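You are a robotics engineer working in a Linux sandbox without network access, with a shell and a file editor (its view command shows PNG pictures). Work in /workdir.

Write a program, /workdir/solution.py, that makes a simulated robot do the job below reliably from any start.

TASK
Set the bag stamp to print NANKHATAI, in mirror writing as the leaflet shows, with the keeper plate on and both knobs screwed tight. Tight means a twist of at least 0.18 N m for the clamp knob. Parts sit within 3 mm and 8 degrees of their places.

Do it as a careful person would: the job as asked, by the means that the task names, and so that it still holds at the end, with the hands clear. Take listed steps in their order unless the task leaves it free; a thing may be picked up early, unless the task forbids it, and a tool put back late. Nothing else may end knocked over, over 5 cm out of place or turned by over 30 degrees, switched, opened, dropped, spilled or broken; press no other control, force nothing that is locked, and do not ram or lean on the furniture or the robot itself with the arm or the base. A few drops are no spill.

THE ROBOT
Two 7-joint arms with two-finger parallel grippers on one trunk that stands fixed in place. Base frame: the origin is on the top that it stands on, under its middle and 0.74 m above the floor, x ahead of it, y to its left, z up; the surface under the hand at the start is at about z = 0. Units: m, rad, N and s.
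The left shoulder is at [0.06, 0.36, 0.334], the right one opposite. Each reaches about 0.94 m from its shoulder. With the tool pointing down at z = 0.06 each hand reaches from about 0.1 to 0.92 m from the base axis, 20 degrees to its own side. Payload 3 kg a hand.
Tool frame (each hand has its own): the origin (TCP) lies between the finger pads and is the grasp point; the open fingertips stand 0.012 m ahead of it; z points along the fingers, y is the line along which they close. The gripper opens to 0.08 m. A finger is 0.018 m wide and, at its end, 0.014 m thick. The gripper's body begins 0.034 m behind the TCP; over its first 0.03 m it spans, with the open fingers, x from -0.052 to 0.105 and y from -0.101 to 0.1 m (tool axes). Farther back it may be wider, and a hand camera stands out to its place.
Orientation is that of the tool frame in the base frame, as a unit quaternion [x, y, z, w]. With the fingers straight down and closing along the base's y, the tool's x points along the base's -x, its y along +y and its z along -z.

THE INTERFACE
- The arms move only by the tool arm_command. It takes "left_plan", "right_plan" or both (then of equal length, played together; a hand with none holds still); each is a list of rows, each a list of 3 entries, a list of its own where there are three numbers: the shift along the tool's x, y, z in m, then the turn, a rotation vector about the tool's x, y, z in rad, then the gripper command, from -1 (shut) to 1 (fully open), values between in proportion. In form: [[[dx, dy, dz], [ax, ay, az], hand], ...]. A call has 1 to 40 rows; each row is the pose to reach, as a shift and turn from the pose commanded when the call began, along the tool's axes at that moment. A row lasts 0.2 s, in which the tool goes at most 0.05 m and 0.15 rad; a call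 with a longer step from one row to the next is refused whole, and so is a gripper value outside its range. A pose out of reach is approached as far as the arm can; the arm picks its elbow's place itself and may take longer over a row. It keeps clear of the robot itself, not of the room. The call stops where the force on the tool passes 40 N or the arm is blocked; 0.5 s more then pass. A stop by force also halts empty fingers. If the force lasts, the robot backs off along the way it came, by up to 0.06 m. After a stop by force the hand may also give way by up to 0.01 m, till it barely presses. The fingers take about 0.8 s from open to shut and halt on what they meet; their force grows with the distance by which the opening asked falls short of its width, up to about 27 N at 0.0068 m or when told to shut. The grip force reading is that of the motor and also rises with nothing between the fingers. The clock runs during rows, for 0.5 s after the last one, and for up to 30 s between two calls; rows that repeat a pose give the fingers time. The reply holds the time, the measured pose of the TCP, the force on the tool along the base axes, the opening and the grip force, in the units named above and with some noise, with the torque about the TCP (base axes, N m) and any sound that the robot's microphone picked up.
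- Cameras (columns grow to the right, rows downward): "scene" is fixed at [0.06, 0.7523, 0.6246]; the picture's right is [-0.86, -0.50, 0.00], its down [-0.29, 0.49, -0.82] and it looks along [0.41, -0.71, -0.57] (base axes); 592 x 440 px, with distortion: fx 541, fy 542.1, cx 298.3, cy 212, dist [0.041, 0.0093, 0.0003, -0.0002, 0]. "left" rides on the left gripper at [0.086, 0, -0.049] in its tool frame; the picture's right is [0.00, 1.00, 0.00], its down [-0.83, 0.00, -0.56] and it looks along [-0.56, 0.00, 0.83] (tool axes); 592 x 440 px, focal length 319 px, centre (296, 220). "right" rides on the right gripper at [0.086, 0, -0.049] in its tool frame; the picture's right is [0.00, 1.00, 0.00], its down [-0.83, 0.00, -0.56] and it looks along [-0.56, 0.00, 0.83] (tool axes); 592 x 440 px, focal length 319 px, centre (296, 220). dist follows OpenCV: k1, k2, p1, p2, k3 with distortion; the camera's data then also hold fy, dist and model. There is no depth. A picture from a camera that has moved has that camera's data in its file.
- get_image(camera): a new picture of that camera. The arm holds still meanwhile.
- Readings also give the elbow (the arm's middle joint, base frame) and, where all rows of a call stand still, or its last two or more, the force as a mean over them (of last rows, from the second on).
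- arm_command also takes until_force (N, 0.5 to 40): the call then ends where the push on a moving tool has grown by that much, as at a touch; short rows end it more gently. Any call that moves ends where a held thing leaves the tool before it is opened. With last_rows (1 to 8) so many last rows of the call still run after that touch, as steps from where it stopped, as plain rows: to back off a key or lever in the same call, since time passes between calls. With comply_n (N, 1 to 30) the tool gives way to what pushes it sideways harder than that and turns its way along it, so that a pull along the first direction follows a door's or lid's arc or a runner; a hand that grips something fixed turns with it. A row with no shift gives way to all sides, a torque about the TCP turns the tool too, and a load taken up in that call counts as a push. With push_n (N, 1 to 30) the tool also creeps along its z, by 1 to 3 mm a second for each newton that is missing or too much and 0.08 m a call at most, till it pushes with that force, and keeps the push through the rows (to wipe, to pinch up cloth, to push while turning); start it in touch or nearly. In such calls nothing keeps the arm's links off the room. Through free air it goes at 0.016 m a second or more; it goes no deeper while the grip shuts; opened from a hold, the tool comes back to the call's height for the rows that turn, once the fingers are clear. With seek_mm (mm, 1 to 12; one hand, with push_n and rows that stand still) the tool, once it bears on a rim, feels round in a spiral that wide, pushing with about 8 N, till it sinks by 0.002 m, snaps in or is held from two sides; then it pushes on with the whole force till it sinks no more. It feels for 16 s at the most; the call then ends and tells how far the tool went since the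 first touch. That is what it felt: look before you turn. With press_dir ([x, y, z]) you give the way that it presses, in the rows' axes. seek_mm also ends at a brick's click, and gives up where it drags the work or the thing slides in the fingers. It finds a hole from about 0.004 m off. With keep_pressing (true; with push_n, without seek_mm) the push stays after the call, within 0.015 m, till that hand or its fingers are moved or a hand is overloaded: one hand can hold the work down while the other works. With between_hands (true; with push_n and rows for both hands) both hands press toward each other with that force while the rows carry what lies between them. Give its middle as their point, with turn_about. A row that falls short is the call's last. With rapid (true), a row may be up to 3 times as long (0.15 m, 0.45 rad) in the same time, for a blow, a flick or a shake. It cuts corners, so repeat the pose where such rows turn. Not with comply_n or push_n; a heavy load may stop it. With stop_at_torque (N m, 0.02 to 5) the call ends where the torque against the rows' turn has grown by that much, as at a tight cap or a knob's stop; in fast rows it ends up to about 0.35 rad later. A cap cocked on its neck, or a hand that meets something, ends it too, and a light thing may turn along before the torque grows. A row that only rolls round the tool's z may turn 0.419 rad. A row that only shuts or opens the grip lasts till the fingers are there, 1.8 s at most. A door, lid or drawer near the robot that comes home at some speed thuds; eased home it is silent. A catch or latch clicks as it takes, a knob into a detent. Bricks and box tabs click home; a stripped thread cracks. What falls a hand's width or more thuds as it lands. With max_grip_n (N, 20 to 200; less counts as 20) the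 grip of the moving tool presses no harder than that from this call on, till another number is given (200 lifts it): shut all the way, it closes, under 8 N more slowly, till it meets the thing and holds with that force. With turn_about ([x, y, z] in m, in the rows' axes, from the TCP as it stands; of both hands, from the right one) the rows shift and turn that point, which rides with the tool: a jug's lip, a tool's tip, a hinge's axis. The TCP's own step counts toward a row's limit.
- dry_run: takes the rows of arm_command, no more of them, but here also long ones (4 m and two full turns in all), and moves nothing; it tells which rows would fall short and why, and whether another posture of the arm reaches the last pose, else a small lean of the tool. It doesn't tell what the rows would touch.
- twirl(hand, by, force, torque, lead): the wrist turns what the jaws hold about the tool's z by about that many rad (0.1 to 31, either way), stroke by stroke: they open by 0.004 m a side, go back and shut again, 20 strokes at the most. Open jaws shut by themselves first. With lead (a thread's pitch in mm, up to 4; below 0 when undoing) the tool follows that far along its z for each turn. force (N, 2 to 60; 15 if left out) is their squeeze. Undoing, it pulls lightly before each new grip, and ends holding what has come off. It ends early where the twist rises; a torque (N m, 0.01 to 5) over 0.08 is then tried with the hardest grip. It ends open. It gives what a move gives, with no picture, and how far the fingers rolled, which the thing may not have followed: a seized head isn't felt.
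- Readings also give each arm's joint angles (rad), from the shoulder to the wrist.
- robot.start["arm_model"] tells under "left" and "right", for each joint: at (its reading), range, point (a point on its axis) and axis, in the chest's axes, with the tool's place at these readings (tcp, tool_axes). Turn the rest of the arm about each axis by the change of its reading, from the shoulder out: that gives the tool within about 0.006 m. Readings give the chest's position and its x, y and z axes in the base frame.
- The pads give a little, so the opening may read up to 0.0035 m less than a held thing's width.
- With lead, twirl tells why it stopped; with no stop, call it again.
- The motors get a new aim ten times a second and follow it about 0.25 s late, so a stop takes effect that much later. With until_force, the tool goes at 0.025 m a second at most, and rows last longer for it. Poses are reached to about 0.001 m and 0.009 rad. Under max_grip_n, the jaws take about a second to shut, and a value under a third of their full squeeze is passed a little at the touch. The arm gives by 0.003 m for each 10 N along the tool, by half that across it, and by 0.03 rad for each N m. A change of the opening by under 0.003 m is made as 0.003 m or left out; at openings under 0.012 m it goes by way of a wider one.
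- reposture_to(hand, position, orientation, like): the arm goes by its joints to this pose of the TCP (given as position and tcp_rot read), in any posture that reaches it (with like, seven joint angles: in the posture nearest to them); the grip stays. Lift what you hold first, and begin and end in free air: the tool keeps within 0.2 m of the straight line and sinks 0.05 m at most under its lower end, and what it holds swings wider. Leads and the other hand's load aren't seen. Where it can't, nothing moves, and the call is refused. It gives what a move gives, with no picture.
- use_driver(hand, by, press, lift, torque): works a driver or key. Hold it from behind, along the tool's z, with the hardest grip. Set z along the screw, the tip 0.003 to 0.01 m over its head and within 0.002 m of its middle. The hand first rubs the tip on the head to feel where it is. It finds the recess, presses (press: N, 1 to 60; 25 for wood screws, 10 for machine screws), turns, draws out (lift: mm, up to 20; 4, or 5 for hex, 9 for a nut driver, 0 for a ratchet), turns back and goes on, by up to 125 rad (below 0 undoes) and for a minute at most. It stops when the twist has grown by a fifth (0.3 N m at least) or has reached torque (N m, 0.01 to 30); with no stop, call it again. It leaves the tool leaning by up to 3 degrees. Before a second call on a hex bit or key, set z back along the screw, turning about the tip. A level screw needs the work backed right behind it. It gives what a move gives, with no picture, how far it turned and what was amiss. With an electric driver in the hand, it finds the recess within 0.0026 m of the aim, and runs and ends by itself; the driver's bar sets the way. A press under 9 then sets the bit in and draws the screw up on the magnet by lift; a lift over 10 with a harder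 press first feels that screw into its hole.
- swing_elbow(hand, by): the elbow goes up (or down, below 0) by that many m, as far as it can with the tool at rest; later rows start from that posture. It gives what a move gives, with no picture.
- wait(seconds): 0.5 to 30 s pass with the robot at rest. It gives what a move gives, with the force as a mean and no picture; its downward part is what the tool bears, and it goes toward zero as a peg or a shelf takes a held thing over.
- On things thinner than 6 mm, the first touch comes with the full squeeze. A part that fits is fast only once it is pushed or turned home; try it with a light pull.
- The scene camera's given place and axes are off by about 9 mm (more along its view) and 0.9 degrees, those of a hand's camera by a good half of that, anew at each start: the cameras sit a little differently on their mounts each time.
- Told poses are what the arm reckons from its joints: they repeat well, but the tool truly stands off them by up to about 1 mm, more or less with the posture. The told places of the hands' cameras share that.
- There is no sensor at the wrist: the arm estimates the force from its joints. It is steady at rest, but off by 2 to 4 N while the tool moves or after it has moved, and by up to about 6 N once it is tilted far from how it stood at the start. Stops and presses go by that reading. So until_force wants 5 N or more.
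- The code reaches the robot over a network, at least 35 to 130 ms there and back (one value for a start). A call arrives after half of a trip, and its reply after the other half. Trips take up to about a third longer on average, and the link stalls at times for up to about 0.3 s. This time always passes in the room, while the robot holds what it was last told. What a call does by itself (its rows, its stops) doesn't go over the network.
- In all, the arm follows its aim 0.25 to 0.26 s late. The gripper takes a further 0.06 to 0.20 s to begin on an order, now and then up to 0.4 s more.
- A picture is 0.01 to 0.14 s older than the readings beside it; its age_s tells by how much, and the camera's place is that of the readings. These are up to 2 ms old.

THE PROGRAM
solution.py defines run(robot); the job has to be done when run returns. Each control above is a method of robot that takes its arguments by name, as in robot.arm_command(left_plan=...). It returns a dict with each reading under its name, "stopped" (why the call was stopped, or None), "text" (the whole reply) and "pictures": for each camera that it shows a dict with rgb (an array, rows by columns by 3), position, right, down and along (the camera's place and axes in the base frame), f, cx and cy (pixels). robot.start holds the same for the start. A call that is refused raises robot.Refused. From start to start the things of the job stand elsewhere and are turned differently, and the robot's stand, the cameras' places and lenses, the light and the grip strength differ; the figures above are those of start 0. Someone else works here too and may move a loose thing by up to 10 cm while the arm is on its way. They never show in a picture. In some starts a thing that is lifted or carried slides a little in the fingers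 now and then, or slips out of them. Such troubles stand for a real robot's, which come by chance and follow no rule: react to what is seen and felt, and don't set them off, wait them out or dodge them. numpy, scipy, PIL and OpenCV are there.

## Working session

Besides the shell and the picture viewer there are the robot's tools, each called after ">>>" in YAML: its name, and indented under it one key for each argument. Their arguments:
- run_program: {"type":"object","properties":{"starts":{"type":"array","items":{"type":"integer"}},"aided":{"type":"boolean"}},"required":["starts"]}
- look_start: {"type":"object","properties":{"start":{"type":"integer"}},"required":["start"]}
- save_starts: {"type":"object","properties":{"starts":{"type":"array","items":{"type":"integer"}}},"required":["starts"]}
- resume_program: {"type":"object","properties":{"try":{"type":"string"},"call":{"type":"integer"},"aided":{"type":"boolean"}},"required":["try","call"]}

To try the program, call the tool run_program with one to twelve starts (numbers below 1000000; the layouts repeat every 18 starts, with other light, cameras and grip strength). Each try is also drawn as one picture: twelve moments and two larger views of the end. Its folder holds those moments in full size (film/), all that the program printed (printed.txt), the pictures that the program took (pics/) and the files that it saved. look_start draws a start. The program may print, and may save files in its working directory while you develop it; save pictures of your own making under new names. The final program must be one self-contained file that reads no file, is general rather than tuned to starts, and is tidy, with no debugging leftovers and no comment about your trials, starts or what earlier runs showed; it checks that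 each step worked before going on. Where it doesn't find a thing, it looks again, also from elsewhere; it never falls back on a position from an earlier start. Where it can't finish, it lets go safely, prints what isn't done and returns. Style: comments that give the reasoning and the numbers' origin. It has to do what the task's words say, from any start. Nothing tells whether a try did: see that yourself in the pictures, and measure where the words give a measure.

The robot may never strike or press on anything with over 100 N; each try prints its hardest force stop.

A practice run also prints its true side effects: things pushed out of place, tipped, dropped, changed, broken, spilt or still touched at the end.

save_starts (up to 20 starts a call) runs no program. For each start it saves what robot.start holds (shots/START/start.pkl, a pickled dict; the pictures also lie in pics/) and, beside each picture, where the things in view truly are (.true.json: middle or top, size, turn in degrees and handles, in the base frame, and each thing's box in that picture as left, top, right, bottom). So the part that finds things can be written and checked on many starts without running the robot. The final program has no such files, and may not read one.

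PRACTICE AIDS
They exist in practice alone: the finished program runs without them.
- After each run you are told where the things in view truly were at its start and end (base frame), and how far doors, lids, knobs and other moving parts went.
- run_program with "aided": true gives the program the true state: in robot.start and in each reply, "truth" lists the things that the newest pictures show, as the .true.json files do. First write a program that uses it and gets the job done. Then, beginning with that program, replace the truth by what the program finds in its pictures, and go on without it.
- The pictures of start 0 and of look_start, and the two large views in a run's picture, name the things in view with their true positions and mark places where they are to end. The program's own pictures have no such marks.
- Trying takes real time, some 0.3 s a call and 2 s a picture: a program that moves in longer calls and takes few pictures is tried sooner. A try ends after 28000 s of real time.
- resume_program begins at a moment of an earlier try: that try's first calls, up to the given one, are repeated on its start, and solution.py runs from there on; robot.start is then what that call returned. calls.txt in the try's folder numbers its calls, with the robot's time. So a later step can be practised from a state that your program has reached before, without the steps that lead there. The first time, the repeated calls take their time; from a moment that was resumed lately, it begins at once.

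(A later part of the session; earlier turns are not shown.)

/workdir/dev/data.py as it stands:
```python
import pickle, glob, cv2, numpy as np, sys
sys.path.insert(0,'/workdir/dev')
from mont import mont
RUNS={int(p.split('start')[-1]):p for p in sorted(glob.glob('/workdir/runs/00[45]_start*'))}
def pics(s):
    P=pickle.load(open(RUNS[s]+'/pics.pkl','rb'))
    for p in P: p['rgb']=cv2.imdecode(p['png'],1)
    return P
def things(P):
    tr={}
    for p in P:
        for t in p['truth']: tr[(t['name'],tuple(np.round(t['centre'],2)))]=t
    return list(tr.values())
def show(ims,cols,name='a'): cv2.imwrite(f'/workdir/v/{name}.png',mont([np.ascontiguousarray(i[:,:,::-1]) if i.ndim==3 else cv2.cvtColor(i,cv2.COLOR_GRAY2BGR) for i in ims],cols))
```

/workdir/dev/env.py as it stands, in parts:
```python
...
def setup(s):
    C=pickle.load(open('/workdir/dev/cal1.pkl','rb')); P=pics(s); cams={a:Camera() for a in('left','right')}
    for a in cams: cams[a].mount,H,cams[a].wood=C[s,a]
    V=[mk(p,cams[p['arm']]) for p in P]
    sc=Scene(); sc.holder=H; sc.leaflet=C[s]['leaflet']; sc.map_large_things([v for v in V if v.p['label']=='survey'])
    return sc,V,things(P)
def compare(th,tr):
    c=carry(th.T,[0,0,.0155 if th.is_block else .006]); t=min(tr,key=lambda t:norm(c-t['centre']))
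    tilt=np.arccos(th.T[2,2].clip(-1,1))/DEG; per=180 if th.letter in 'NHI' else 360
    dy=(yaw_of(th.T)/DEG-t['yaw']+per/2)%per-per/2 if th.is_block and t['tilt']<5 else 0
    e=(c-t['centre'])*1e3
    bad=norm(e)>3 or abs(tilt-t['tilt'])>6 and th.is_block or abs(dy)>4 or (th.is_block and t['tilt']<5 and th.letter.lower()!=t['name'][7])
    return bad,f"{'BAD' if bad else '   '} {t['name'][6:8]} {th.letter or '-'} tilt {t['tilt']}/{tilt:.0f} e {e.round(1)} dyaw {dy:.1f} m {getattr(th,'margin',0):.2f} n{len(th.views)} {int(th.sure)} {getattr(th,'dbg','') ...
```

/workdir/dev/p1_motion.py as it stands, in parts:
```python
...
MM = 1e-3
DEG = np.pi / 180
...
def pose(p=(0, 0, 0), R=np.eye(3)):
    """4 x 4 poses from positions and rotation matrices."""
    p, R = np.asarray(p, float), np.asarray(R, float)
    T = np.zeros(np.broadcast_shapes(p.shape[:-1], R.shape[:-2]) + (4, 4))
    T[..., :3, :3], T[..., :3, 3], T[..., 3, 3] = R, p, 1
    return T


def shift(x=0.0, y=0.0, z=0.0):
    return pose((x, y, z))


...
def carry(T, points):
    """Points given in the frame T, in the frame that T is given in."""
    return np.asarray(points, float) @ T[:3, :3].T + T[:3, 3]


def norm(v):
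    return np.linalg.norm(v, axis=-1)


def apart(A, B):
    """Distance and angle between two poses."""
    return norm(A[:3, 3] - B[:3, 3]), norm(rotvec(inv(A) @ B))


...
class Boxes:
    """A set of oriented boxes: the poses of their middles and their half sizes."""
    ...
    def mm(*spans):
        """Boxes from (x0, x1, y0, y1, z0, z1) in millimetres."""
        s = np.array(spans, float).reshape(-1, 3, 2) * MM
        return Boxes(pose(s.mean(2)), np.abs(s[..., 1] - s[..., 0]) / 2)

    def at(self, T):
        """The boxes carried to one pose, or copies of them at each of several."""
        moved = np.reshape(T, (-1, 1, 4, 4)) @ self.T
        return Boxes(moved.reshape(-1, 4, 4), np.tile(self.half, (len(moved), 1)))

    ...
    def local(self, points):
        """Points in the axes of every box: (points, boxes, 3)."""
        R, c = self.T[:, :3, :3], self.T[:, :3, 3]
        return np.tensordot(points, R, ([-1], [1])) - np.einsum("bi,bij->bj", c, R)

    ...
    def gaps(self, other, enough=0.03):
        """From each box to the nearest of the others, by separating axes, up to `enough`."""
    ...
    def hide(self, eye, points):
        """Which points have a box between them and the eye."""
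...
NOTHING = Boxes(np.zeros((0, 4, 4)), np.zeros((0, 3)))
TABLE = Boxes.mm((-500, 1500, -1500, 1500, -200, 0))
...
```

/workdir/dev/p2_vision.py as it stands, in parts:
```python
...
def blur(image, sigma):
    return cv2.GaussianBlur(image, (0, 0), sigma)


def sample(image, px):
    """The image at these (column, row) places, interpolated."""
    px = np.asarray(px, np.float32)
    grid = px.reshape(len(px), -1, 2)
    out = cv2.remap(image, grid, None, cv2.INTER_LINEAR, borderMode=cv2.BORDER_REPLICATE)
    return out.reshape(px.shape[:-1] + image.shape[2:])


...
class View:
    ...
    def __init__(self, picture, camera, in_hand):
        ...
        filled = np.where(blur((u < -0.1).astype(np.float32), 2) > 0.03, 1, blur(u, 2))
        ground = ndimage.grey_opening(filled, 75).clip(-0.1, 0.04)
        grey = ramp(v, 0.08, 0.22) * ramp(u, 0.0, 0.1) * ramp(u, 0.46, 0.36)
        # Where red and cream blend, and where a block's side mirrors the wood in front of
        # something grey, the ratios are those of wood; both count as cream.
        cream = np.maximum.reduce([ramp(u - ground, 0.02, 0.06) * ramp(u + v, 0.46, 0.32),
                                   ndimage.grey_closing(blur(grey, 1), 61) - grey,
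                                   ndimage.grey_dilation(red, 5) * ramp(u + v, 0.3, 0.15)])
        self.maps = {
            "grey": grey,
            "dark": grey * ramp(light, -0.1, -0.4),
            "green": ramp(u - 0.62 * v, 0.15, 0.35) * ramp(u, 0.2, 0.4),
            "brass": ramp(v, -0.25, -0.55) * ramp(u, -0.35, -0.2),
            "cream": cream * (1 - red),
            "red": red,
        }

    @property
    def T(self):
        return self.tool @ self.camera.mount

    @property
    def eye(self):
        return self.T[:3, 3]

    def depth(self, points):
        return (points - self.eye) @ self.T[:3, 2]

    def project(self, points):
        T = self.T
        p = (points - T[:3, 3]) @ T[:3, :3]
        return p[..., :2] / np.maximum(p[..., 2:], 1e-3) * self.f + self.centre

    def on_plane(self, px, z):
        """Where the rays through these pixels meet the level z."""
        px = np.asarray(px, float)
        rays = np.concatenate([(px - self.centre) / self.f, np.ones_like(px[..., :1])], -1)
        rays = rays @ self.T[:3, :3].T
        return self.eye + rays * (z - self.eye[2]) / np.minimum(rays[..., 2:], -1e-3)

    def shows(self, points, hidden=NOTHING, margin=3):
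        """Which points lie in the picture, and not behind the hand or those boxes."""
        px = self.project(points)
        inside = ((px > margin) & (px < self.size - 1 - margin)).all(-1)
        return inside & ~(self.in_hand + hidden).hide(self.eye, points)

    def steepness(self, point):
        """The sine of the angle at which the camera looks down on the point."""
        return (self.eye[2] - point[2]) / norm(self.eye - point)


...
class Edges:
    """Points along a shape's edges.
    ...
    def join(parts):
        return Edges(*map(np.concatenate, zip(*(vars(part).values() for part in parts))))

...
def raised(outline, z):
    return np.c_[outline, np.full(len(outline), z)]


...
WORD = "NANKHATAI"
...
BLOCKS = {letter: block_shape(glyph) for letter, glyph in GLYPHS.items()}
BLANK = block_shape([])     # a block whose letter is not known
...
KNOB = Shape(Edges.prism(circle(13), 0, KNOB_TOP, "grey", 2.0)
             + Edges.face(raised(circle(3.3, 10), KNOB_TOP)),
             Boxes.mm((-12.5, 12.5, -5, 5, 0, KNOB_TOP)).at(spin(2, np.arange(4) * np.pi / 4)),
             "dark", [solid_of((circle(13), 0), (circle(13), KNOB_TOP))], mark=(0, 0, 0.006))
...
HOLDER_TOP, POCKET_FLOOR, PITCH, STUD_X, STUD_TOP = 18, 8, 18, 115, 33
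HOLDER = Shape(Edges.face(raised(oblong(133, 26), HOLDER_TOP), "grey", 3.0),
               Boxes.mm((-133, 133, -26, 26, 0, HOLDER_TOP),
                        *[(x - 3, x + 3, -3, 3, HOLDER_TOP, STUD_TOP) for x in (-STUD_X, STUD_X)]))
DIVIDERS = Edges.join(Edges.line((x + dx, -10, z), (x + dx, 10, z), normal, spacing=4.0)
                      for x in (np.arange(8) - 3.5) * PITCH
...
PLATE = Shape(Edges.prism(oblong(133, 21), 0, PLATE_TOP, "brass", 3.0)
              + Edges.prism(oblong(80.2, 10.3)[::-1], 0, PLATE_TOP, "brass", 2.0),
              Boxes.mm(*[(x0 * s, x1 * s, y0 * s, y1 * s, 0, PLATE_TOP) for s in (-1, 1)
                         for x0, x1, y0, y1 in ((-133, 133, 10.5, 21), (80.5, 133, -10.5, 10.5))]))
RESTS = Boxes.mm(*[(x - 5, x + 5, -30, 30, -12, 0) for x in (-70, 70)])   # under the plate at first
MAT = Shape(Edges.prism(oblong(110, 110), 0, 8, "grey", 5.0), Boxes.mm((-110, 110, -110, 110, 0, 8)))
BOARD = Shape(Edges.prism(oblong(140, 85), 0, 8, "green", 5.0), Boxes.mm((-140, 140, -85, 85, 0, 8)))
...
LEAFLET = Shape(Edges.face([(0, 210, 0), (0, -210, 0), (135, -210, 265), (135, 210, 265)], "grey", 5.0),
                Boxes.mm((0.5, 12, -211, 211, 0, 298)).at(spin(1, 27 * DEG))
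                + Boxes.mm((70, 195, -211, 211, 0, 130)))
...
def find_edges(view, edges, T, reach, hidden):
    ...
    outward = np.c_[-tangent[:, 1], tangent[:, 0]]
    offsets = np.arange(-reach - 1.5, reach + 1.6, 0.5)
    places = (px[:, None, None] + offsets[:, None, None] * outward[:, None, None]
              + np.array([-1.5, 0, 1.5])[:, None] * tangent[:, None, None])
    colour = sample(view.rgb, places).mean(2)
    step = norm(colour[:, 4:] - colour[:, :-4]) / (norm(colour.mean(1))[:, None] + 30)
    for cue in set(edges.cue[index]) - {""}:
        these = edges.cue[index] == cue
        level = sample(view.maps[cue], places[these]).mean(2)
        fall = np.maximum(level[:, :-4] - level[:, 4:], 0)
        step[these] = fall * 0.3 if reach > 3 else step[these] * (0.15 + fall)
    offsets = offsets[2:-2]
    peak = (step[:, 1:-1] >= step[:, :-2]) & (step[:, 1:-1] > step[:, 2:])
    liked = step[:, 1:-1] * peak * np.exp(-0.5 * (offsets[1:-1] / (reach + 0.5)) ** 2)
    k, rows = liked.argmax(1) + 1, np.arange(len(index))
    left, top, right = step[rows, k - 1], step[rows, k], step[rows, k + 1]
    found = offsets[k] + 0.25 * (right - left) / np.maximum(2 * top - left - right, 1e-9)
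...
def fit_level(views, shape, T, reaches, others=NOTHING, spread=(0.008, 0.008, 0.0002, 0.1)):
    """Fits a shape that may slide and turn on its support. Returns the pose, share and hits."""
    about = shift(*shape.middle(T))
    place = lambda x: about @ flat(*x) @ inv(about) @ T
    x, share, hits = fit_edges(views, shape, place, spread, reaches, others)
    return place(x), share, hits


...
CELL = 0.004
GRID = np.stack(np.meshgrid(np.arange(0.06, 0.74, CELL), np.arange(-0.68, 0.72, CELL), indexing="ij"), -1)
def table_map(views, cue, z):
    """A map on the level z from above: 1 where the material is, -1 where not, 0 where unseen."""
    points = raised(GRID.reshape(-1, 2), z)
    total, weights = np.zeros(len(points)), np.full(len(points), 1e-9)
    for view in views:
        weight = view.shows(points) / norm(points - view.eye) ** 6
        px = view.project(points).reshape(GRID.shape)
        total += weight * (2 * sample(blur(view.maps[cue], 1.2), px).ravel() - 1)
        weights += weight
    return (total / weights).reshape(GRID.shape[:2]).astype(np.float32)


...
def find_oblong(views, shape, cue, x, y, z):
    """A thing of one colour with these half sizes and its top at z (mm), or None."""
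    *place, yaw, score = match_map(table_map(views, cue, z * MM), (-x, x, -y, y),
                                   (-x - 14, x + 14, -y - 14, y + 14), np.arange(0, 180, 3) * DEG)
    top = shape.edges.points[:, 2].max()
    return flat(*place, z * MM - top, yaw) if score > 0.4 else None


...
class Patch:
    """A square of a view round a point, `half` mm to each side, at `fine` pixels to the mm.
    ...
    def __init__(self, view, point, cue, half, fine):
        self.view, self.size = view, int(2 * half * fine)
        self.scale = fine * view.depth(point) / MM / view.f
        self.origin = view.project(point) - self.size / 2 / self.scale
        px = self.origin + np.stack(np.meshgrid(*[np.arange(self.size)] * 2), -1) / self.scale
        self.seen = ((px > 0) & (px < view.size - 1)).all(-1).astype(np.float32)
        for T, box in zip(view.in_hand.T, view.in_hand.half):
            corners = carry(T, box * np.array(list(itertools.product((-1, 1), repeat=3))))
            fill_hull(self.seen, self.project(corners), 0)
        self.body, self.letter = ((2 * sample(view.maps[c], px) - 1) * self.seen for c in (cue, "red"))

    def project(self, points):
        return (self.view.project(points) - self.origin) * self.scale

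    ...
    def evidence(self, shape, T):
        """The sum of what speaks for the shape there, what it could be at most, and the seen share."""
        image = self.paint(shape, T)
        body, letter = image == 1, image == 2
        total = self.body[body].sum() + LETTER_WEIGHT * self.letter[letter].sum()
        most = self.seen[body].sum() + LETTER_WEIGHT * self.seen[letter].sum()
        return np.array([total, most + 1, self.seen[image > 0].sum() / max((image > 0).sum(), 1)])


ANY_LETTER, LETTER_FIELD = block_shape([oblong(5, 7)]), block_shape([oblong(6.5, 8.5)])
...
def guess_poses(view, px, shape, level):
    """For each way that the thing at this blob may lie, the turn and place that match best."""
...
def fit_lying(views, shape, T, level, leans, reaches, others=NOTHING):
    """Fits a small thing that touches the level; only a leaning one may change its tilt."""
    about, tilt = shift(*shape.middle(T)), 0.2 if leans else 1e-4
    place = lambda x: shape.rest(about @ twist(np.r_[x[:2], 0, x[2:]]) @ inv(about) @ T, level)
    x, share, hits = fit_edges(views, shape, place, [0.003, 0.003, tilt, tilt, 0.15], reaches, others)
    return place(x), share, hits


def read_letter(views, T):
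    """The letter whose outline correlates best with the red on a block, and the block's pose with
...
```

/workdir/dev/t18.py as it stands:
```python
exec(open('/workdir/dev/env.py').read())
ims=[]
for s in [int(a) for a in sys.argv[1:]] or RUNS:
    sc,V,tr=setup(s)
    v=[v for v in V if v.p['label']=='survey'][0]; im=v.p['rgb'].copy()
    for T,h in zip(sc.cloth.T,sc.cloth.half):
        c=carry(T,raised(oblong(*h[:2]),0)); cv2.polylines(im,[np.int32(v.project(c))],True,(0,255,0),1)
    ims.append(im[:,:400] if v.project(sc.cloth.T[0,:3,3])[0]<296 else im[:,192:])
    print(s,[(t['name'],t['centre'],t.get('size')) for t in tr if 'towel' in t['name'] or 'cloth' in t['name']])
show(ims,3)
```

View /workdir/v/a.png

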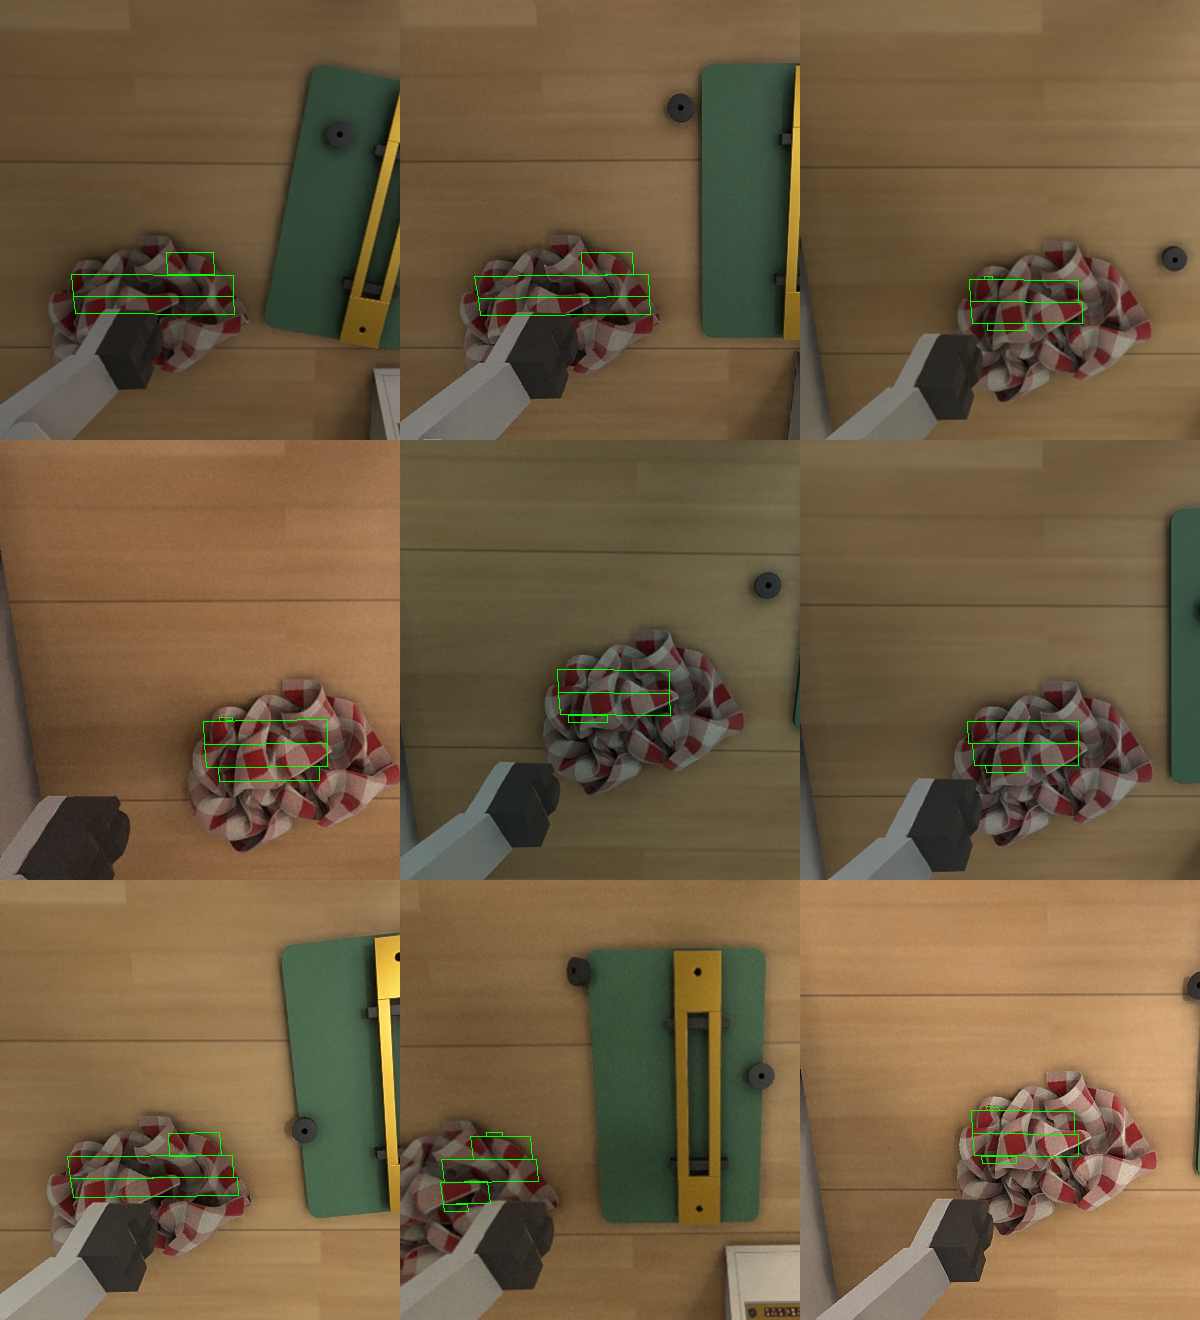

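```bash
cd /workdir && export OMP_NUM_THREADS=1 && python3 - <<'EOF'
s=open('dev/p2_vision.py').read()
def rep(a,b):
    global s
    assert s.count(a)==1,(s.count(a),a)
    s=s.replace(a,b)
rep('''        self.maps = {
            "grey": grey,
''','''        maps = {
            "wood": wood,
            "grey": grey,
''')
rep('''            "red": red,
        }
''','''            "red": red,
        }
        self.maps = {cue: np.uint8(255 * image) for cue, image in maps.items()}

    def amount(self, cue, px):
        """How much these places look like the material, from 0 to 1."""
        return sample(self.maps[cue], px) / np.float32(255)
''')
rep('level = sample(view.maps[cue], places[these]).mean(2)','level = view.amount(cue, places[these]).mean(2)')
rep('(2 * sample(blur(view.maps[cue], 1.2), px).ravel() - 1)','(sample(blur(view.maps[cue], 1.2), px).ravel() / 127.5 - 1)')
rep('((2 * sample(view.maps[c], px) - 1) * self.seen','((2 * view.amount(c, px) - 1) * self.seen')
rep('''DIVIDERS = Edges.join(''','''HOLLOW = Boxes.mm((-133, 133, -26, 26, 0, POCKET_FLOOR),      # the holder without its dividers
                  *[(x0 * s, x1 * s, y0 * s, y1 * s, 0, HOLDER_TOP) for s in (-1, 1)
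                    for x0, x1, y0, y1 in ((-133, 133, 12.5, 26), (79.5, 133, -12.5, 12.5))])
DIVIDERS = Edges.join(''')
open('dev/p2_vision.py','w').write(s)
EOF
cat > dev/p3_scene.py <<'EOF'


# ----------------------------------------------------------------------------------------------
# What is known of the table
# ----------------------------------------------------------------------------------------------

# The table stands in a corner; the arms keep inside the nearest that its two walls come.
WALLS = Boxes.mm((755, 900, -1500, 1500, 0, 1500), (-500, 900, -800, -680, 0, 1500))
STAND = Boxes.mm((-200, 110, -90, 90, 0, 400))              # clamped to the table between the arms
UNSEEN = Boxes.mm((120, 760, -680, 700, 0, 65), (430, 760, -450, 360, 0, 170),
                  (500, 760, -450, 360, 0, 275))            # all that may be there before looking


@dataclass(eq=False)
class Thing:
    """A part of the stamp: its pose and the level that it touches.

    It is `sure` once its height and tilt are known, which takes views from two directions.
    """
    shape: Shape
    T: np.ndarray
    level: float = 0.0
    leans: bool = False
    sure: bool = False
    letter: str = ""

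    @property
    def solid(self):
        return self.shape.solid.at(self.T)

    @property
    def middle(self):
        return self.shape.middle(self.T)

    @property
    def is_block(self):
        return self.shape.cue == "cream"

    @property
    def upright(self):
        return self.T[2, 2] > np.cos(8 * DEG)

    def __str__(self):
        name = {"cream": "block " + self.letter, "dark": "knob", "brass": "plate"}[self.shape.cue]
        return name.strip()


def pocket(k):
    """The k-th letter's place in the holder. A stamp is set from right to left."""
    return shift((len(WORD) // 2 - k) * PITCH * MM, 0, POCKET_FLOOR * MM)


def two_directions(views, point):
    """Whether two of the views see the point from directions 20 degrees or more apart."""
    sights = np.array([view.eye - point for view in views]).reshape(-1, 3)
    sights /= norm(sights)[:, None]
    return (sights @ sights.T).min(initial=1) < np.cos(20 * DEG)


def weigh(views, shape, T):
    """How far the colours bear a small shape out: in mm^2 a view, and as a share of the most."""
    patches = [Patch(view, shape.middle(T), shape.cue, 26, 2) for view in views]
    total, most = sum(patch.evidence(shape, T) for patch in patches)
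    return total / 4 / len(views), total / most


class Scene:
    def __init__(self):
        self.holder = self.leaflet = self.mat = self.board = None
        self.rests = self.cloth = NOTHING
        self.plate = None       # while it lies about
        self.loose = []         # blocks and knobs that lie about
        self.fitted = {}        # what has been put on the holder, by place, in the holder's frame

    @property
    def blocks(self):
        return [thing for thing in self.loose if thing.is_block]

    @property
    def knobs(self):
        return [thing for thing in self.loose if not thing.is_block]

    def supports(self, holder=HOLDER.solid):
        """The large things that something may lie on or lean against."""
        known = ((MAT.solid, self.mat), (BOARD.solid, self.board), (holder, self.holder))
        return sum((solid.at(T) for solid, T in known if T is not None), self.rests)

    def screens(self):
        """The things with red on them that are no part of the job."""
        return self.cloth + (NOTHING if self.leaflet is None else LEAFLET.solid.at(self.leaflet))

    def things(self, but=None):
        lying = [thing.solid for thing in self.loose + [self.plate] if thing not in (but, None)]
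        fitted = [thing.solid.at(self.holder) for thing in self.fitted.values() if thing is not but]
        return sum(lying + fitted, NOTHING)

    def obstacles(self, but=None):
        fixtures = TABLE + WALLS + STAND + (UNSEEN if self.leaflet is None else self.screens())
        return fixtures + self.supports() + self.things(but)

    def bearers(self, holder=HOLDER.solid):
        """All that is broad enough to bear a block or a knob."""
        boxes = sum((thing.solid.at(self.holder) for thing in self.fitted.values()), self.supports(holder))
        boxes += self.plate.solid if self.plate else NOTHING
        broad = boxes.half[:, :2].min(1) > 0.004
        return Boxes(boxes.T[broad], boxes.half[broad])

    def levels(self, point):
        """The heights of the table and of what could bear a thing within its length of the point."""
        boxes = self.bearers(HOLLOW)
        near = norm(np.maximum(np.abs(boxes.local(point)) - boxes.half, 0)[:, :2]) < 0.025
        return sorted({0.0, *np.round(boxes.T[:, 2, 3] + boxes.half[:, 2], 3)[near].tolist()})

    def is_possible(self, shape, T, level, leans):
        """A thing can't cut into another, float beside one, or lean on nothing."""
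        solid = shape.solid.at(shift(z=0.002) @ T)
        under = np.r_[shape.middle(T)[:2], level - 0.002]
        borne = level == 0 or self.bearers().distance(under) < 0.004
        propped = solid.gaps(self.supports() + self.things()).min() < 0.005
        return solid.gaps(self.bearers(HOLLOW)).min() > -0.003 and borne and (propped or not leans)

    # Large things

    def map_large_things(self, views):
        """Places the boards, the plate, the leaflet and the cloth, as far as the views show them."""
        def find(shape, cue, *size):
            T = find_oblong(views, shape, cue, *size)
            return None if T is None else fit_level(views, shape, T, [8, 4, 2])[0]

        self.mat, self.board = find(MAT, "grey", 110, 110, 8), find(BOARD, "green", 140, 85, 8)
        self.leaflet = fit_level(views, LEAFLET, self.leaflet, [14, 8, 4, 2])[0]
        T = find(PLATE, "brass", 133, 21, 24)
        if T is not None:
            self.plate, self.rests = Thing(PLATE, T, T[2, 3]), RESTS.at(T)
        # The checked cloth is the patch that is not wood round the place where red is dense.
        known = (self.supports() + self.screens() + WALLS).distance(raised(GRID.reshape(-1, 2), 0.01))
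        free = known.reshape(GRID.shape[:2]) > 0.012
        dense = blur(np.float32(free & (table_map(views, "red", 0.02) > 0)), 0.02 / CELL) > 0.15
        near = ndimage.distance_transform_edt(~dense) < 0.09 / CELL
        other = ndimage.binary_opening(table_map(views, "wood", 0.02) < 0, iterations=2)
        cloth = ndimage.binary_propagation(dense & other, mask=other & near & free)
        for row in range(0, len(cloth), 4):
            xy = GRID[row:row + 4][cloth[row:row + 4]] / MM
            if len(xy):
                self.cloth += Boxes.mm((*np.c_[xy.min(0) - 2, xy.max(0) + 2].ravel(), 0, 35))

    # Blocks and knobs

    def blobs(self, view, is_block):
        """Pixels that may belong to a block, by its red, or to a knob, by a dark disc of its size."""
        if is_block:
            _, _, stats, px = cv2.connectedComponentsWithStats(np.uint8(view.maps["red"] > 127))
            px, size, least, most = px[1:], np.sqrt(stats[1:, cv2.CC_STAT_AREA]), 0.0012, 0.03
        else:
            dark = np.uint8(blur(view.maps["dark"], 1.5) > 127)
            dark = cv2.morphologyEx(dark, cv2.MORPH_CLOSE, np.ones((7, 7)))
            radius = cv2.distanceTransform(dark, cv2.DIST_L2, 5)
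            peaks = (radius == ndimage.maximum_filter(radius, 21)) & (radius > 5)
            px, size, least, most = np.argwhere(peaks)[:, ::-1] * 1.0, radius[peaks], 0.0075, 0.018
        points = view.on_plane(px, 0.02)
        size, distance = size * view.depth(points) / view.f, norm(points - view.eye)
        screens = self.screens()
        screens = Boxes(screens.T, screens.half + 0.006)
        if not is_block and self.mat is not None:
            screens += MAT.solid.at(shift(z=0.016) @ self.mat)
        keep = (view.shows(points, screens, margin=8) & (size > least) & (size < most)
                & (distance < 0.45) & (view.eye[2] - 0.02 > 0.5 * distance))
        return list(zip(px[keep], points[keep]))

    def explains(self, view, px):
        """Whether a known thing covers this pixel."""
        known = self.things()
        return Boxes(known.T, known.half + 0.002).hide(view.eye, view.on_plane(px[None], 0))[0]

    def identify(self, view, px, is_block, views):
        """The thing at a blob, in the pose that suits the views best; None if there is none."""
        point, shape = view.on_plane(px, 0.02), BLANK if is_block else KNOB
        others = self.things() + self.screens()
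        near = [v for v in views if v is not view and v.shows(point[None], others, 20)[0]
                and v.steepness(point) > 0.5]
        views = [view] + sorted(near, key=lambda v: norm(v.eye - point))[:3]
        levels = self.levels(point)
        guesses = guess_poses(view, px, ANY_LETTER if is_block else KNOB, levels[0])
        found = []
        for (_, start, leans), level in itertools.product(guesses[:5], levels):
            mark = carry(start, shape.mark)
            start = shift(*view.on_plane(view.project(mark), mark[2] + level - levels[0]) - mark) @ start
            T = fit_lying([view], shape, start, level, leans, [3, 2], others)[0]
            T, share, hits = fit_lying(views, shape, T, level, leans, [3, 2], others)
            colour, part = weigh(views, ANY_LETTER if is_block else KNOB, T)
            # An edge point found counts as much as 8 mm^2 of colour, one missed against it; the
            # rarer and the impossible poses have to be better by a margin.
            score = colour + 8 * hits * (2 - 1 / max(share, 0.1)) / len(views)
            score -= 60 * leans + 250 * (not self.is_possible(shape, T, level, leans))
            found.append((score, part, share, Thing(shape, T, level, leans)))
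        score, part, share, thing = max(found, key=lambda entry: entry[0])
        thing.dbg = [(round(f[0]), round(f[1], 2), round(f[2], 2), round(np.arccos(f[3].T[2, 2].clip(-1, 1)) / DEG), f[3].level) for f in sorted(found, key=lambda e: -e[0])[:3]]  # DEBUG
        self.last = thing  # DEBUG
        if part < 0.2 or share < 0.4:
            return None
        thing.sure = two_directions(views, thing.middle)
        self.read(thing, views)
        return thing

    def read(self, thing, views):
        """Names a standing block's letter if the views leave no doubt."""
        views = [view for view in views if view.steepness(thing.middle) > 0.6]
        if thing.is_block and thing.upright and views and not thing.letter:
            letter, T, match, lead = read_letter(views, thing.T)
            if match > 0.7 and lead > 0.07:
                thing.letter, thing.shape, thing.T = letter, BLOCKS[letter], T

    def discover(self, views):
        """Adds the blocks and knobs that the views show and that are not known yet."""
        for is_block in (True, False):
            blobs = [(norm(point - view.eye) / view.steepness(point) ** 2, view, px)
                     for view in views for px, point in self.blobs(view, is_block)]
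            for _, view, px in sorted(blobs, key=lambda blob: blob[0]):
                if not self.explains(view, px):
                    thing = self.identify(view, px, is_block, views)
                    if thing and self.things().distance(thing.middle) > 0.002:
                        self.loose.append(thing)
                    else: self.rejected.append((is_block, view.on_plane(px, .02), self.last.dbg[0]))  # DEBUG

    def confirm(self, thing, view):
        """Whether the view shows the thing where it is known to lie; if so it refines the pose."""
        others = self.things(thing) + self.screens()
        T, share, hits = fit_lying([view], thing.shape, thing.T, thing.level, False, [5, 3, 2], others)
        self.checks.append((str(thing), round(share, 2), hits, round(weigh([view], thing.shape, T)[1], 2), round(apart(T, thing.T)[0] / MM, 1)))  # DEBUG
        if share < 0.5 or hits < 15 or weigh([view], thing.shape, T)[1] < 0.1:
            return False
        thing.T = T
        self.read(thing, [view])
        return True

    def update(self, views):
        """Checks the loose things that the views show well, and looks for new ones.

        A thing that is not confirmed stays on the list, unsure, till its place is seen empty or
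        something is found there afresh. Returns the things that the views have borne out.
        """
        doubted, confirmed = [], []
        for thing in self.loose:
            corners, others = carry(thing.T, thing.shape.corners), self.things(thing) + self.screens()
            clear = [view for view in views if view.shows(corners, others).mean() > 0.7
                     and view.steepness(thing.middle) > 0.4 and norm(view.eye - thing.middle) < 0.36]
            if not clear:
                continue
            view = min(clear, key=lambda view: norm(view.eye - thing.middle))
            second_look = not thing.sure and two_directions(clear, thing.middle)
            if not second_look and self.confirm(thing, view):
                confirmed.append(thing)
            else:
                doubted.append((thing, weigh(clear, thing.shape, thing.T)[1] < -0.5))
        for thing, _ in doubted:
            self.loose.remove(thing)
        count = len(self.loose)
        self.discover(views)
        confirmed += self.loose[count:]
        for thing, gone in doubted:
            if not gone and self.things().distance(thing.middle) > 0.008:
                thing.sure = False
                self.loose.append(thing)
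        return confirmed
Scene.rejected = []; Scene.checks = []  # DEBUG
EOF
python3 - <<'EOF'
s=open('/workdir/dev/p2_vision.py').read()
a='''        """The sum of what speaks for the shape there, what it could be at most, and the seen share."""'''
assert a in s
s=s.replace(a,'''        """The sum of what speaks for the shape there, and what it could be at most."""''')
a='''np.array([total, most + 1, self.seen[image > 0].sum() / max((image > 0).sum(), 1)])'''
assert a in s
s=s.replace(a,'np.array([total, most + 1])')
open('/workdir/dev/p2_vision.py','w').write(s)
s=open('/workdir/dev/env.py').read()
s=s.replace(" m {getattr(th,'margin',0):.2f} n{len(th.views)}","")
open('/workdir/dev/env.py','w').write(s)
EOF
cat > dev/t14.py <<'EOF'
exec(open('/workdir/dev/env.py').read())
for s in [int(a) for a in sys.argv[1:]] or RUNS:
    sc,V,tr=setup(s); t0=time.process_time(); Scene.rejected.clear()
    sc.discover([v for v in V if v.p['label'] in('survey','board')])
    print('start',s,len(sc.blocks),len(sc.knobs),'cloth',len(sc.cloth.T),'cpu %.1f'%(time.process_time()-t0),'min part/share',min(t.dbg[0][1] for t in sc.loose),min(t.dbg[0][2] for t in sc.loose),'lead',min(t.dbg[0][0]-t.dbg[1][0] for t in sc.loose))
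    for r in Scene.rejected: print('    rej',str(r).replace('np.float64',''))
    for th in sc.loose:
        bad,txt=compare(th,tr)
        if bad or len(sys.argv)==2: print(txt)
EOF
python3 dev/t14.py; python3 dev/t18.py >/dev/null
```

```text
start 0 10 2 cloth 11 cpu 5.0 min part/share 0.28 0.5 lead 32
    rej (True, array([0.4 , 0.23, 0.02]), (330, np.float32(0.13), 0.67, 0, 0.008))
    rej (True, array([0.4 , 0.24, 0.02]), (382, np.float32(0.11), 0.73, 0, 0.008))
    rej (True, array([0.41, 0.24, 0.02]), (365, np.float32(0.11), 0.72, 0, 0.008))
    rej (True, array([0.42, 0.24, 0.02]), (377, np.float32(0.11), 0.72, 0, 0.008))
    rej (True, array([0.41, 0.22, 0.02]), (197, np.float32(0.19), 0.51, 0, 0.008))
    rej (True, array([0.41, 0.25, 0.02]), (261, np.float32(0.17), 0.57, 0, 0.008))
BAD  t - tilt 0/180 e [-1.3 -0.5 -3.5] dyaw 1.2 1 [(248, (0.42), 0.54, 180, 0.008), (97, (-0.02), 0.67, 24, 0.008), (81, (0.02), 0.62, 59, 0.008)]
BAD  i - tilt 0/180 e [-0.1  2.7 -3.5] dyaw -1.2 1 [(321, (0.47), 0.54, 180, 0.008), (118, (-0.13), 0.69, 0, 0.008), (101, (0.2), 0.47, 98, 0.008)]
start 12 11 2 cloth 11 cpu 3.8 min part/share 0.4 0.5 lead 49
    rej (False, array([ 0.28, -0.31,  0.02]), (-197, np.float32(-0.07), 0.26, 90, 0.02))
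    rej (False, array([ 0.36, -0.09,  0.02]), (-451, np.float32(-0.57), 0.24, 90, 0.008))
BAD  e E tilt 0/0 e [-0.6  0.3 -0.5] dyaw 4.2 1 [(517, (0.4), 0.6, 0, 0.008), (308, (0.41), 0.53, 180, 0.008), (125, (0.25), 0.44, 18, 0.008)]
BAD  n - tilt 63/70 e [ 0.7  0.6 -1.6] dyaw 0.0 1 [(594, (0.66), 0.63, 70, 0.0), (418, (0.59), 0.56, 83, 0.0), (334, (0.6), 0.43, 75, 0.0)]
BAD  i - tilt 0/180 e [-1.3  0.5 -3.5] dyaw 2.1 1 [(363, (0.56), 0.51, 180, 0.008), (152, (0.37), 0.43, 98, 0.008), (139, (-0.02), 0.64, 0, 0.008)]
BAD  l - tilt 0/180 e [-2.6 -0.8 -3.5] dyaw 4.3 1 [(338, (0.54), 0.5, 180, 0.008), (232, (0.05), 0.65, 0, 0.008), (-9, (0.05), 0.51, 20, 0.008)]
start 15 11 2 cloth 13 cpu 4.0 min part/share 0.26 0.44 lead 18
    rej (True, array([0.41, 0.33, 0.02]), (-23, np.float32(0.25), 0.36, 118, 0.008))
    rej (False, array([0.38, 0.2 , 0.02]), (31, np.float32(0.56), 0.12, 0, 0.008))
    rej (False, array([0.38, 0.2 , 0.02]), (38, np.float32(0.56), 0.13, 0, 0.008))
    rej (False, array([0.38, 0.2 , 0.02]), (38, np.float32(0.56), 0.12, 0, 0.008))
    rej (False, array([0.38, 0.2 , 0.02]), (26, np.float32(0.56), 0.11, 0, 0.008))
BAD  e - tilt 0/180 e [ 0.1  0.5 -3.5] dyaw 1.3 1 [(274, (0.42), 0.51, 180, 0.008), (256, (0.21), 0.56, 0, 0.008), (100, (0.18), 0.47, 98, 0.008)]
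BAD  i - tilt 0/180 e [-1.   2.6 -3.5] dyaw -13.4 1 [(268, (0.53), 0.44, 180, 0.008), (105, (0.39), 0.4, 113, 0.008), (100, (0.06), 0.53, 0, 0.008)]
start 2 9 2 cloth 13 cpu 5.6 min part/share 0.36 0.42 lead 4
    rej (True, array([0.42, 0.46, 0.02]), (458, np.float32(0.15), 0.8, 0, 0.008))
    rej (True, array([0.27, 0.35, 0.02]), (443, np.float32(0.19), 0.76, 0, 0.008))
    rej (True, array([0.42, 0.35, 0.02]), (566, np.float32(0.13), 0.86, 0, 0.008))
    rej (True, array([0.27, 0.34, 0.02]), (426, np.float32(0.19), 0.74, 0, 0.008))
    rej (True, array([0.42, 0.34, 0.02]), (558, np.float32(0.14), 0.85, 0, 0.008))
    rej (True, array([0.27, 0.34, 0.02]), (435, np.float32(0.19), 0.75, 0, 0.008))
    rej (True, array([0.42, 0.46, 0.02]), (463, np.float32(0.15), 0.81, 0, 0.008))
    rej (True, array([0.43, 0.46, 0.02]), (464, np.float32(0.15), 0.81, 0, 0.008))
    rej (True, array([0.42, 0.48, 0.02]), (462, np.float32(0.15), 0.8, 0, 0.008))
    rej (True, array([0.27, 0.35, 0.02]), (438, np.float32(0.2), 0.75, 0, 0.008))
    rej (False, array([ 0.29, -0.16,  0.02]), (-191, np.float32(-0.08), 0.26, 90, 0.02))
BAD  l - tilt 0/180 e [-1.4 -0.8 -3.5] dyaw 2.5 1 [(477, (0.68), 0.55, 180, 0.008), (367, (0.09), 0.76, 0, 0.008), (26, (0.06), 0.53, 15, 0.008)]
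BAD  i - tilt 0/98 e [ 1.9 -1.5 -4.9] dyaw -17.6 1 [(232, (0.48), 0.42, 98, 0.008), (228, (0.51), 0.44, 119, 0.008), (225, (0.35), 0.43, 90, 0.008)]
start 5 9 2 cloth 11 cpu 5.7 min part/share 0.32 0.42 lead 8
    rej (True, array([0.33, 0.41, 0.02]), (299, np.float32(0.19), 0.63, 0, 0.008))
    rej (True, array([0.39, 0.41, 0.02]), (28, np.float32(0.01), 0.52, 0, 0.008))
    rej (True, array([0.35, 0.32, 0.02]), (133, np.float32(0.1), 0.53, 0, 0.008))
    rej (True, array([0.35, 0.33, 0.02]), (25, np.float32(0.04), 0.49, 0, 0.008))
    rej (True, array([0.33, 0.4 , 0.02]), (245, np.float32(0.16), 0.6, 0, 0.008))
    rej (True, array([0.39, 0.41, 0.02]), (87, np.float32(0.0), 0.57, 0, 0.008))
    rej (True, array([0.34, 0.41, 0.02]), (306, np.float32(0.19), 0.64, 0, 0.008))
    rej (True, array([0.35, 0.32, 0.02]), (236, np.float32(0.11), 0.62, 0, 0.008))
    rej (True, array([0.36, 0.32, 0.02]), (290, np.float32(0.19), 0.58, 0, 0.008))
    rej (True, array([0.34, 0.42, 0.02]), (223, np.float32(0.17), 0.58, 0, 0.008))
    rej (True, array([0.39, 0.42, 0.02]), (141, np.float32(-0.0), 0.62, 0, 0.008))
BAD  t - tilt 0/180 e [-0.6 -2.1 -3.5] dyaw -2.3 1 [(236, (0.45), 0.42, 180, 0.008), (82, (0.29), 0.38, 98, 0.008), (64, (0.52), 0.46, 180, 0.0)]
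BAD  i - tilt 0/180 e [-1.5 -0.6 -3.5] dyaw -8.8 1 [(191, (0.32), 0.49, 180, 0.008), (-13, (0.09), 0.44, 98, 0.008), (-33, (0.12), 0.45, 114, 0.008)]
BAD  e - tilt 0/180 e [ 1.7 -0.2 -3.5] dyaw 1.3 1 [(286, (0.42), 0.51, 180, 0.008), (278, (0.22), 0.56, 0, 0.008), (35, (0.11), 0.49, 21, 0.008)]
BAD  l - tilt 0/180 e [-0.1  2.  -3.5] dyaw -10.5 1 [(294, (0.56), 0.46, 180, 0.008), (147, (0.31), 0.47, 126, 0.008), (61, (0.35), 0.42, 120, 0.008)]
start 6 10 2 cloth 13 cpu 2.8 min part/share 0.26 0.7 lead 119
start 7 9 2 cloth 11 cpu 5.4 min part/share 0.2 0.44 lead 2
    rej (True, array([0.35, 0.33, 0.02]), (331, np.float32(0.12), 0.69, 0, 0.0))
    rej (True, array([0.41, 0.21, 0.02]), (417, np.float32(0.11), 0.8, 0, 0.008))
    rej (True, array([0.41, 0.22, 0.02]), (421, np.float32(0.11), 0.8, 0, 0.008))
    rej (True, array([0.35, 0.33, 0.02]), (320, np.float32(0.12), 0.68, 0, 0.0))
    rej (True, array([0.35, 0.32, 0.02]), (330, np.float32(0.12), 0.69, 0, 0.0))
    rej (True, array([0.41, 0.22, 0.02]), (425, np.float32(0.11), 0.8, 0, 0.008))
    rej (True, array([0.35, 0.33, 0.02]), (336, np.float32(0.11), 0.7, 0, 0.0))
    rej (True, array([0.42, 0.22, 0.02]), (428, np.float32(0.11), 0.8, 0, 0.008))
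    rej (True, array([0.42, 0.2 , 0.02]), (619, np.float32(0.19), 0.85, 0, 0.008))
    rej (True, array([0.42, 0.23, 0.02]), (214, np.float32(0.13), 0.57, 0, 0.008))
BAD  t - tilt 0/180 e [-0.3  2.5 -3.5] dyaw -0.6 1 [(544, (0.7), 0.59, 180, 0.008), (440, (0.18), 0.74, 0, 0.008), (100, (0.63), 0.45, 180, 0.0)]
BAD  i - tilt 0/180 e [ 0.7  0.3 -3.5] dyaw -8.3 1 [(310, (0.59), 0.44, 180, 0.008), (185, (0.46), 0.41, 120, 0.0), (182, (-0.02), 0.66, 0, 0.008)]
BAD kn - tilt 0/15 e [-0.6 -1.1  3.2] dyaw 0.0 1 [(433, (0.56), 0.63, 15, 0.008), (431, (0.57), 0.55, 0, 0.008), (276, (0.62), 0.4, 90, 0.008)]
start 8 12 2 cloth 7 cpu 5.9 min part/share 0.21 0.41 lead 35
    rej (True, array([0.22, 0.07, 0.02]), (184, np.float32(0.15), 0.54, 0, 0.008))
    rej (True, array([0.41, 0.13, 0.02]), (356, np.float32(0.15), 0.7, 0, 0.008))
    rej (True, array([0.4 , 0.14, 0.02]), (423, np.float32(0.17), 0.75, 0, 0.008))
    rej (True, array([0.22, 0.07, 0.02]), (109, np.float32(0.14), 0.48, 0, 0.008))
    rej (True, array([0.22, 0.06, 0.02]), (288, np.float32(0.13), 0.66, 0, 0.008))
    rej (True, array([0.21, 0.07, 0.02]), (222, np.float32(0.16), 0.57, 0, 0.008))
    rej (True, array([ 0.46, -0.56,  0.02]), (-11, np.float32(-0.27), 0.75, 90, 0.0))
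    rej (False, array([ 0.36, -0.19,  0.02]), (-512, np.float32(-0.63), 0.22, 90, 0.008))
    rej (False, array([ 0.36, -0.19,  0.02]), (-511, np.float32(-0.63), 0.22, 90, 0.008))
    rej (False, array([ 0.36, -0.19,  0.02]), (-510, np.float32(-0.63), 0.22, 90, 0.008))
    rej (False, array([ 0.37, -0.2 ,  0.02]), (-565, np.float32(-0.65), 0.09, 90, 0.018))
    rej (False, array([ 0.39, -0.2 ,  0.02]), (-445, np.float32(-0.56), 0.26, 90, 0.008))
    rej (False, array([ 0.41, -0.21,  0.02]), (-435, np.float32(-0.53), 0.24, 90, 0.008))
    rej (False, array([ 0.42, -0.21,  0.02]), (-435, np.float32(-0.53), 0.24, 90, 0.008))
BAD  a A tilt 0/0 e [ 0.6 -0.4 -0.5] dyaw -4.4 1 [(241, (0.25), 0.53, 0, 0.008), (156, (0.34), 0.46, 180, 0.008), (17, (0.13), 0.44, 98, 0.008)]
BAD  e E tilt 0/0 e [ 0.5 -0.7 -0.5] dyaw -4.1 1 [(477, (0.4), 0.58, 0, 0.008), (340, (0.49), 0.51, 180, 0.008), (234, (0.28), 0.51, 21, 0.008)]
BAD  t - tilt 0/180 e [ 0.1 -0.1 -3.5] dyaw -4.8 1 [(335, (0.59), 0.52, 180, 0.008), (111, (0.28), 0.43, 98, 0.008), (73, (-0.03), 0.59, 0, 0.008)]
BAD  a A tilt 0/0 e [ 0.4 -0.1 -0.5] dyaw -5.8 1 [(502, (0.42), 0.6, 0, 0.008), (201, (0.46), 0.44, 180, 0.008), (2, (0.23), 0.37, 20, 0.008)]
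BAD  l - tilt 0/180 e [-0.7  2.6 -3.5] dyaw 0.4 1 [(282, (0.66), 0.45, 180, 0.008), (140, (0.05), 0.61, 0, 0.008), (103, (0.38), 0.45, 121, 0.008)]Traceback (most recent call last):
  File "/workdir/dev/t14.py", line 8, in <module>
    bad,txt=compare(th,tr)
            ~~~~~~~^^^^^^^
  File "<string>", line 21, in compare
KeyError: 'tilt'
```

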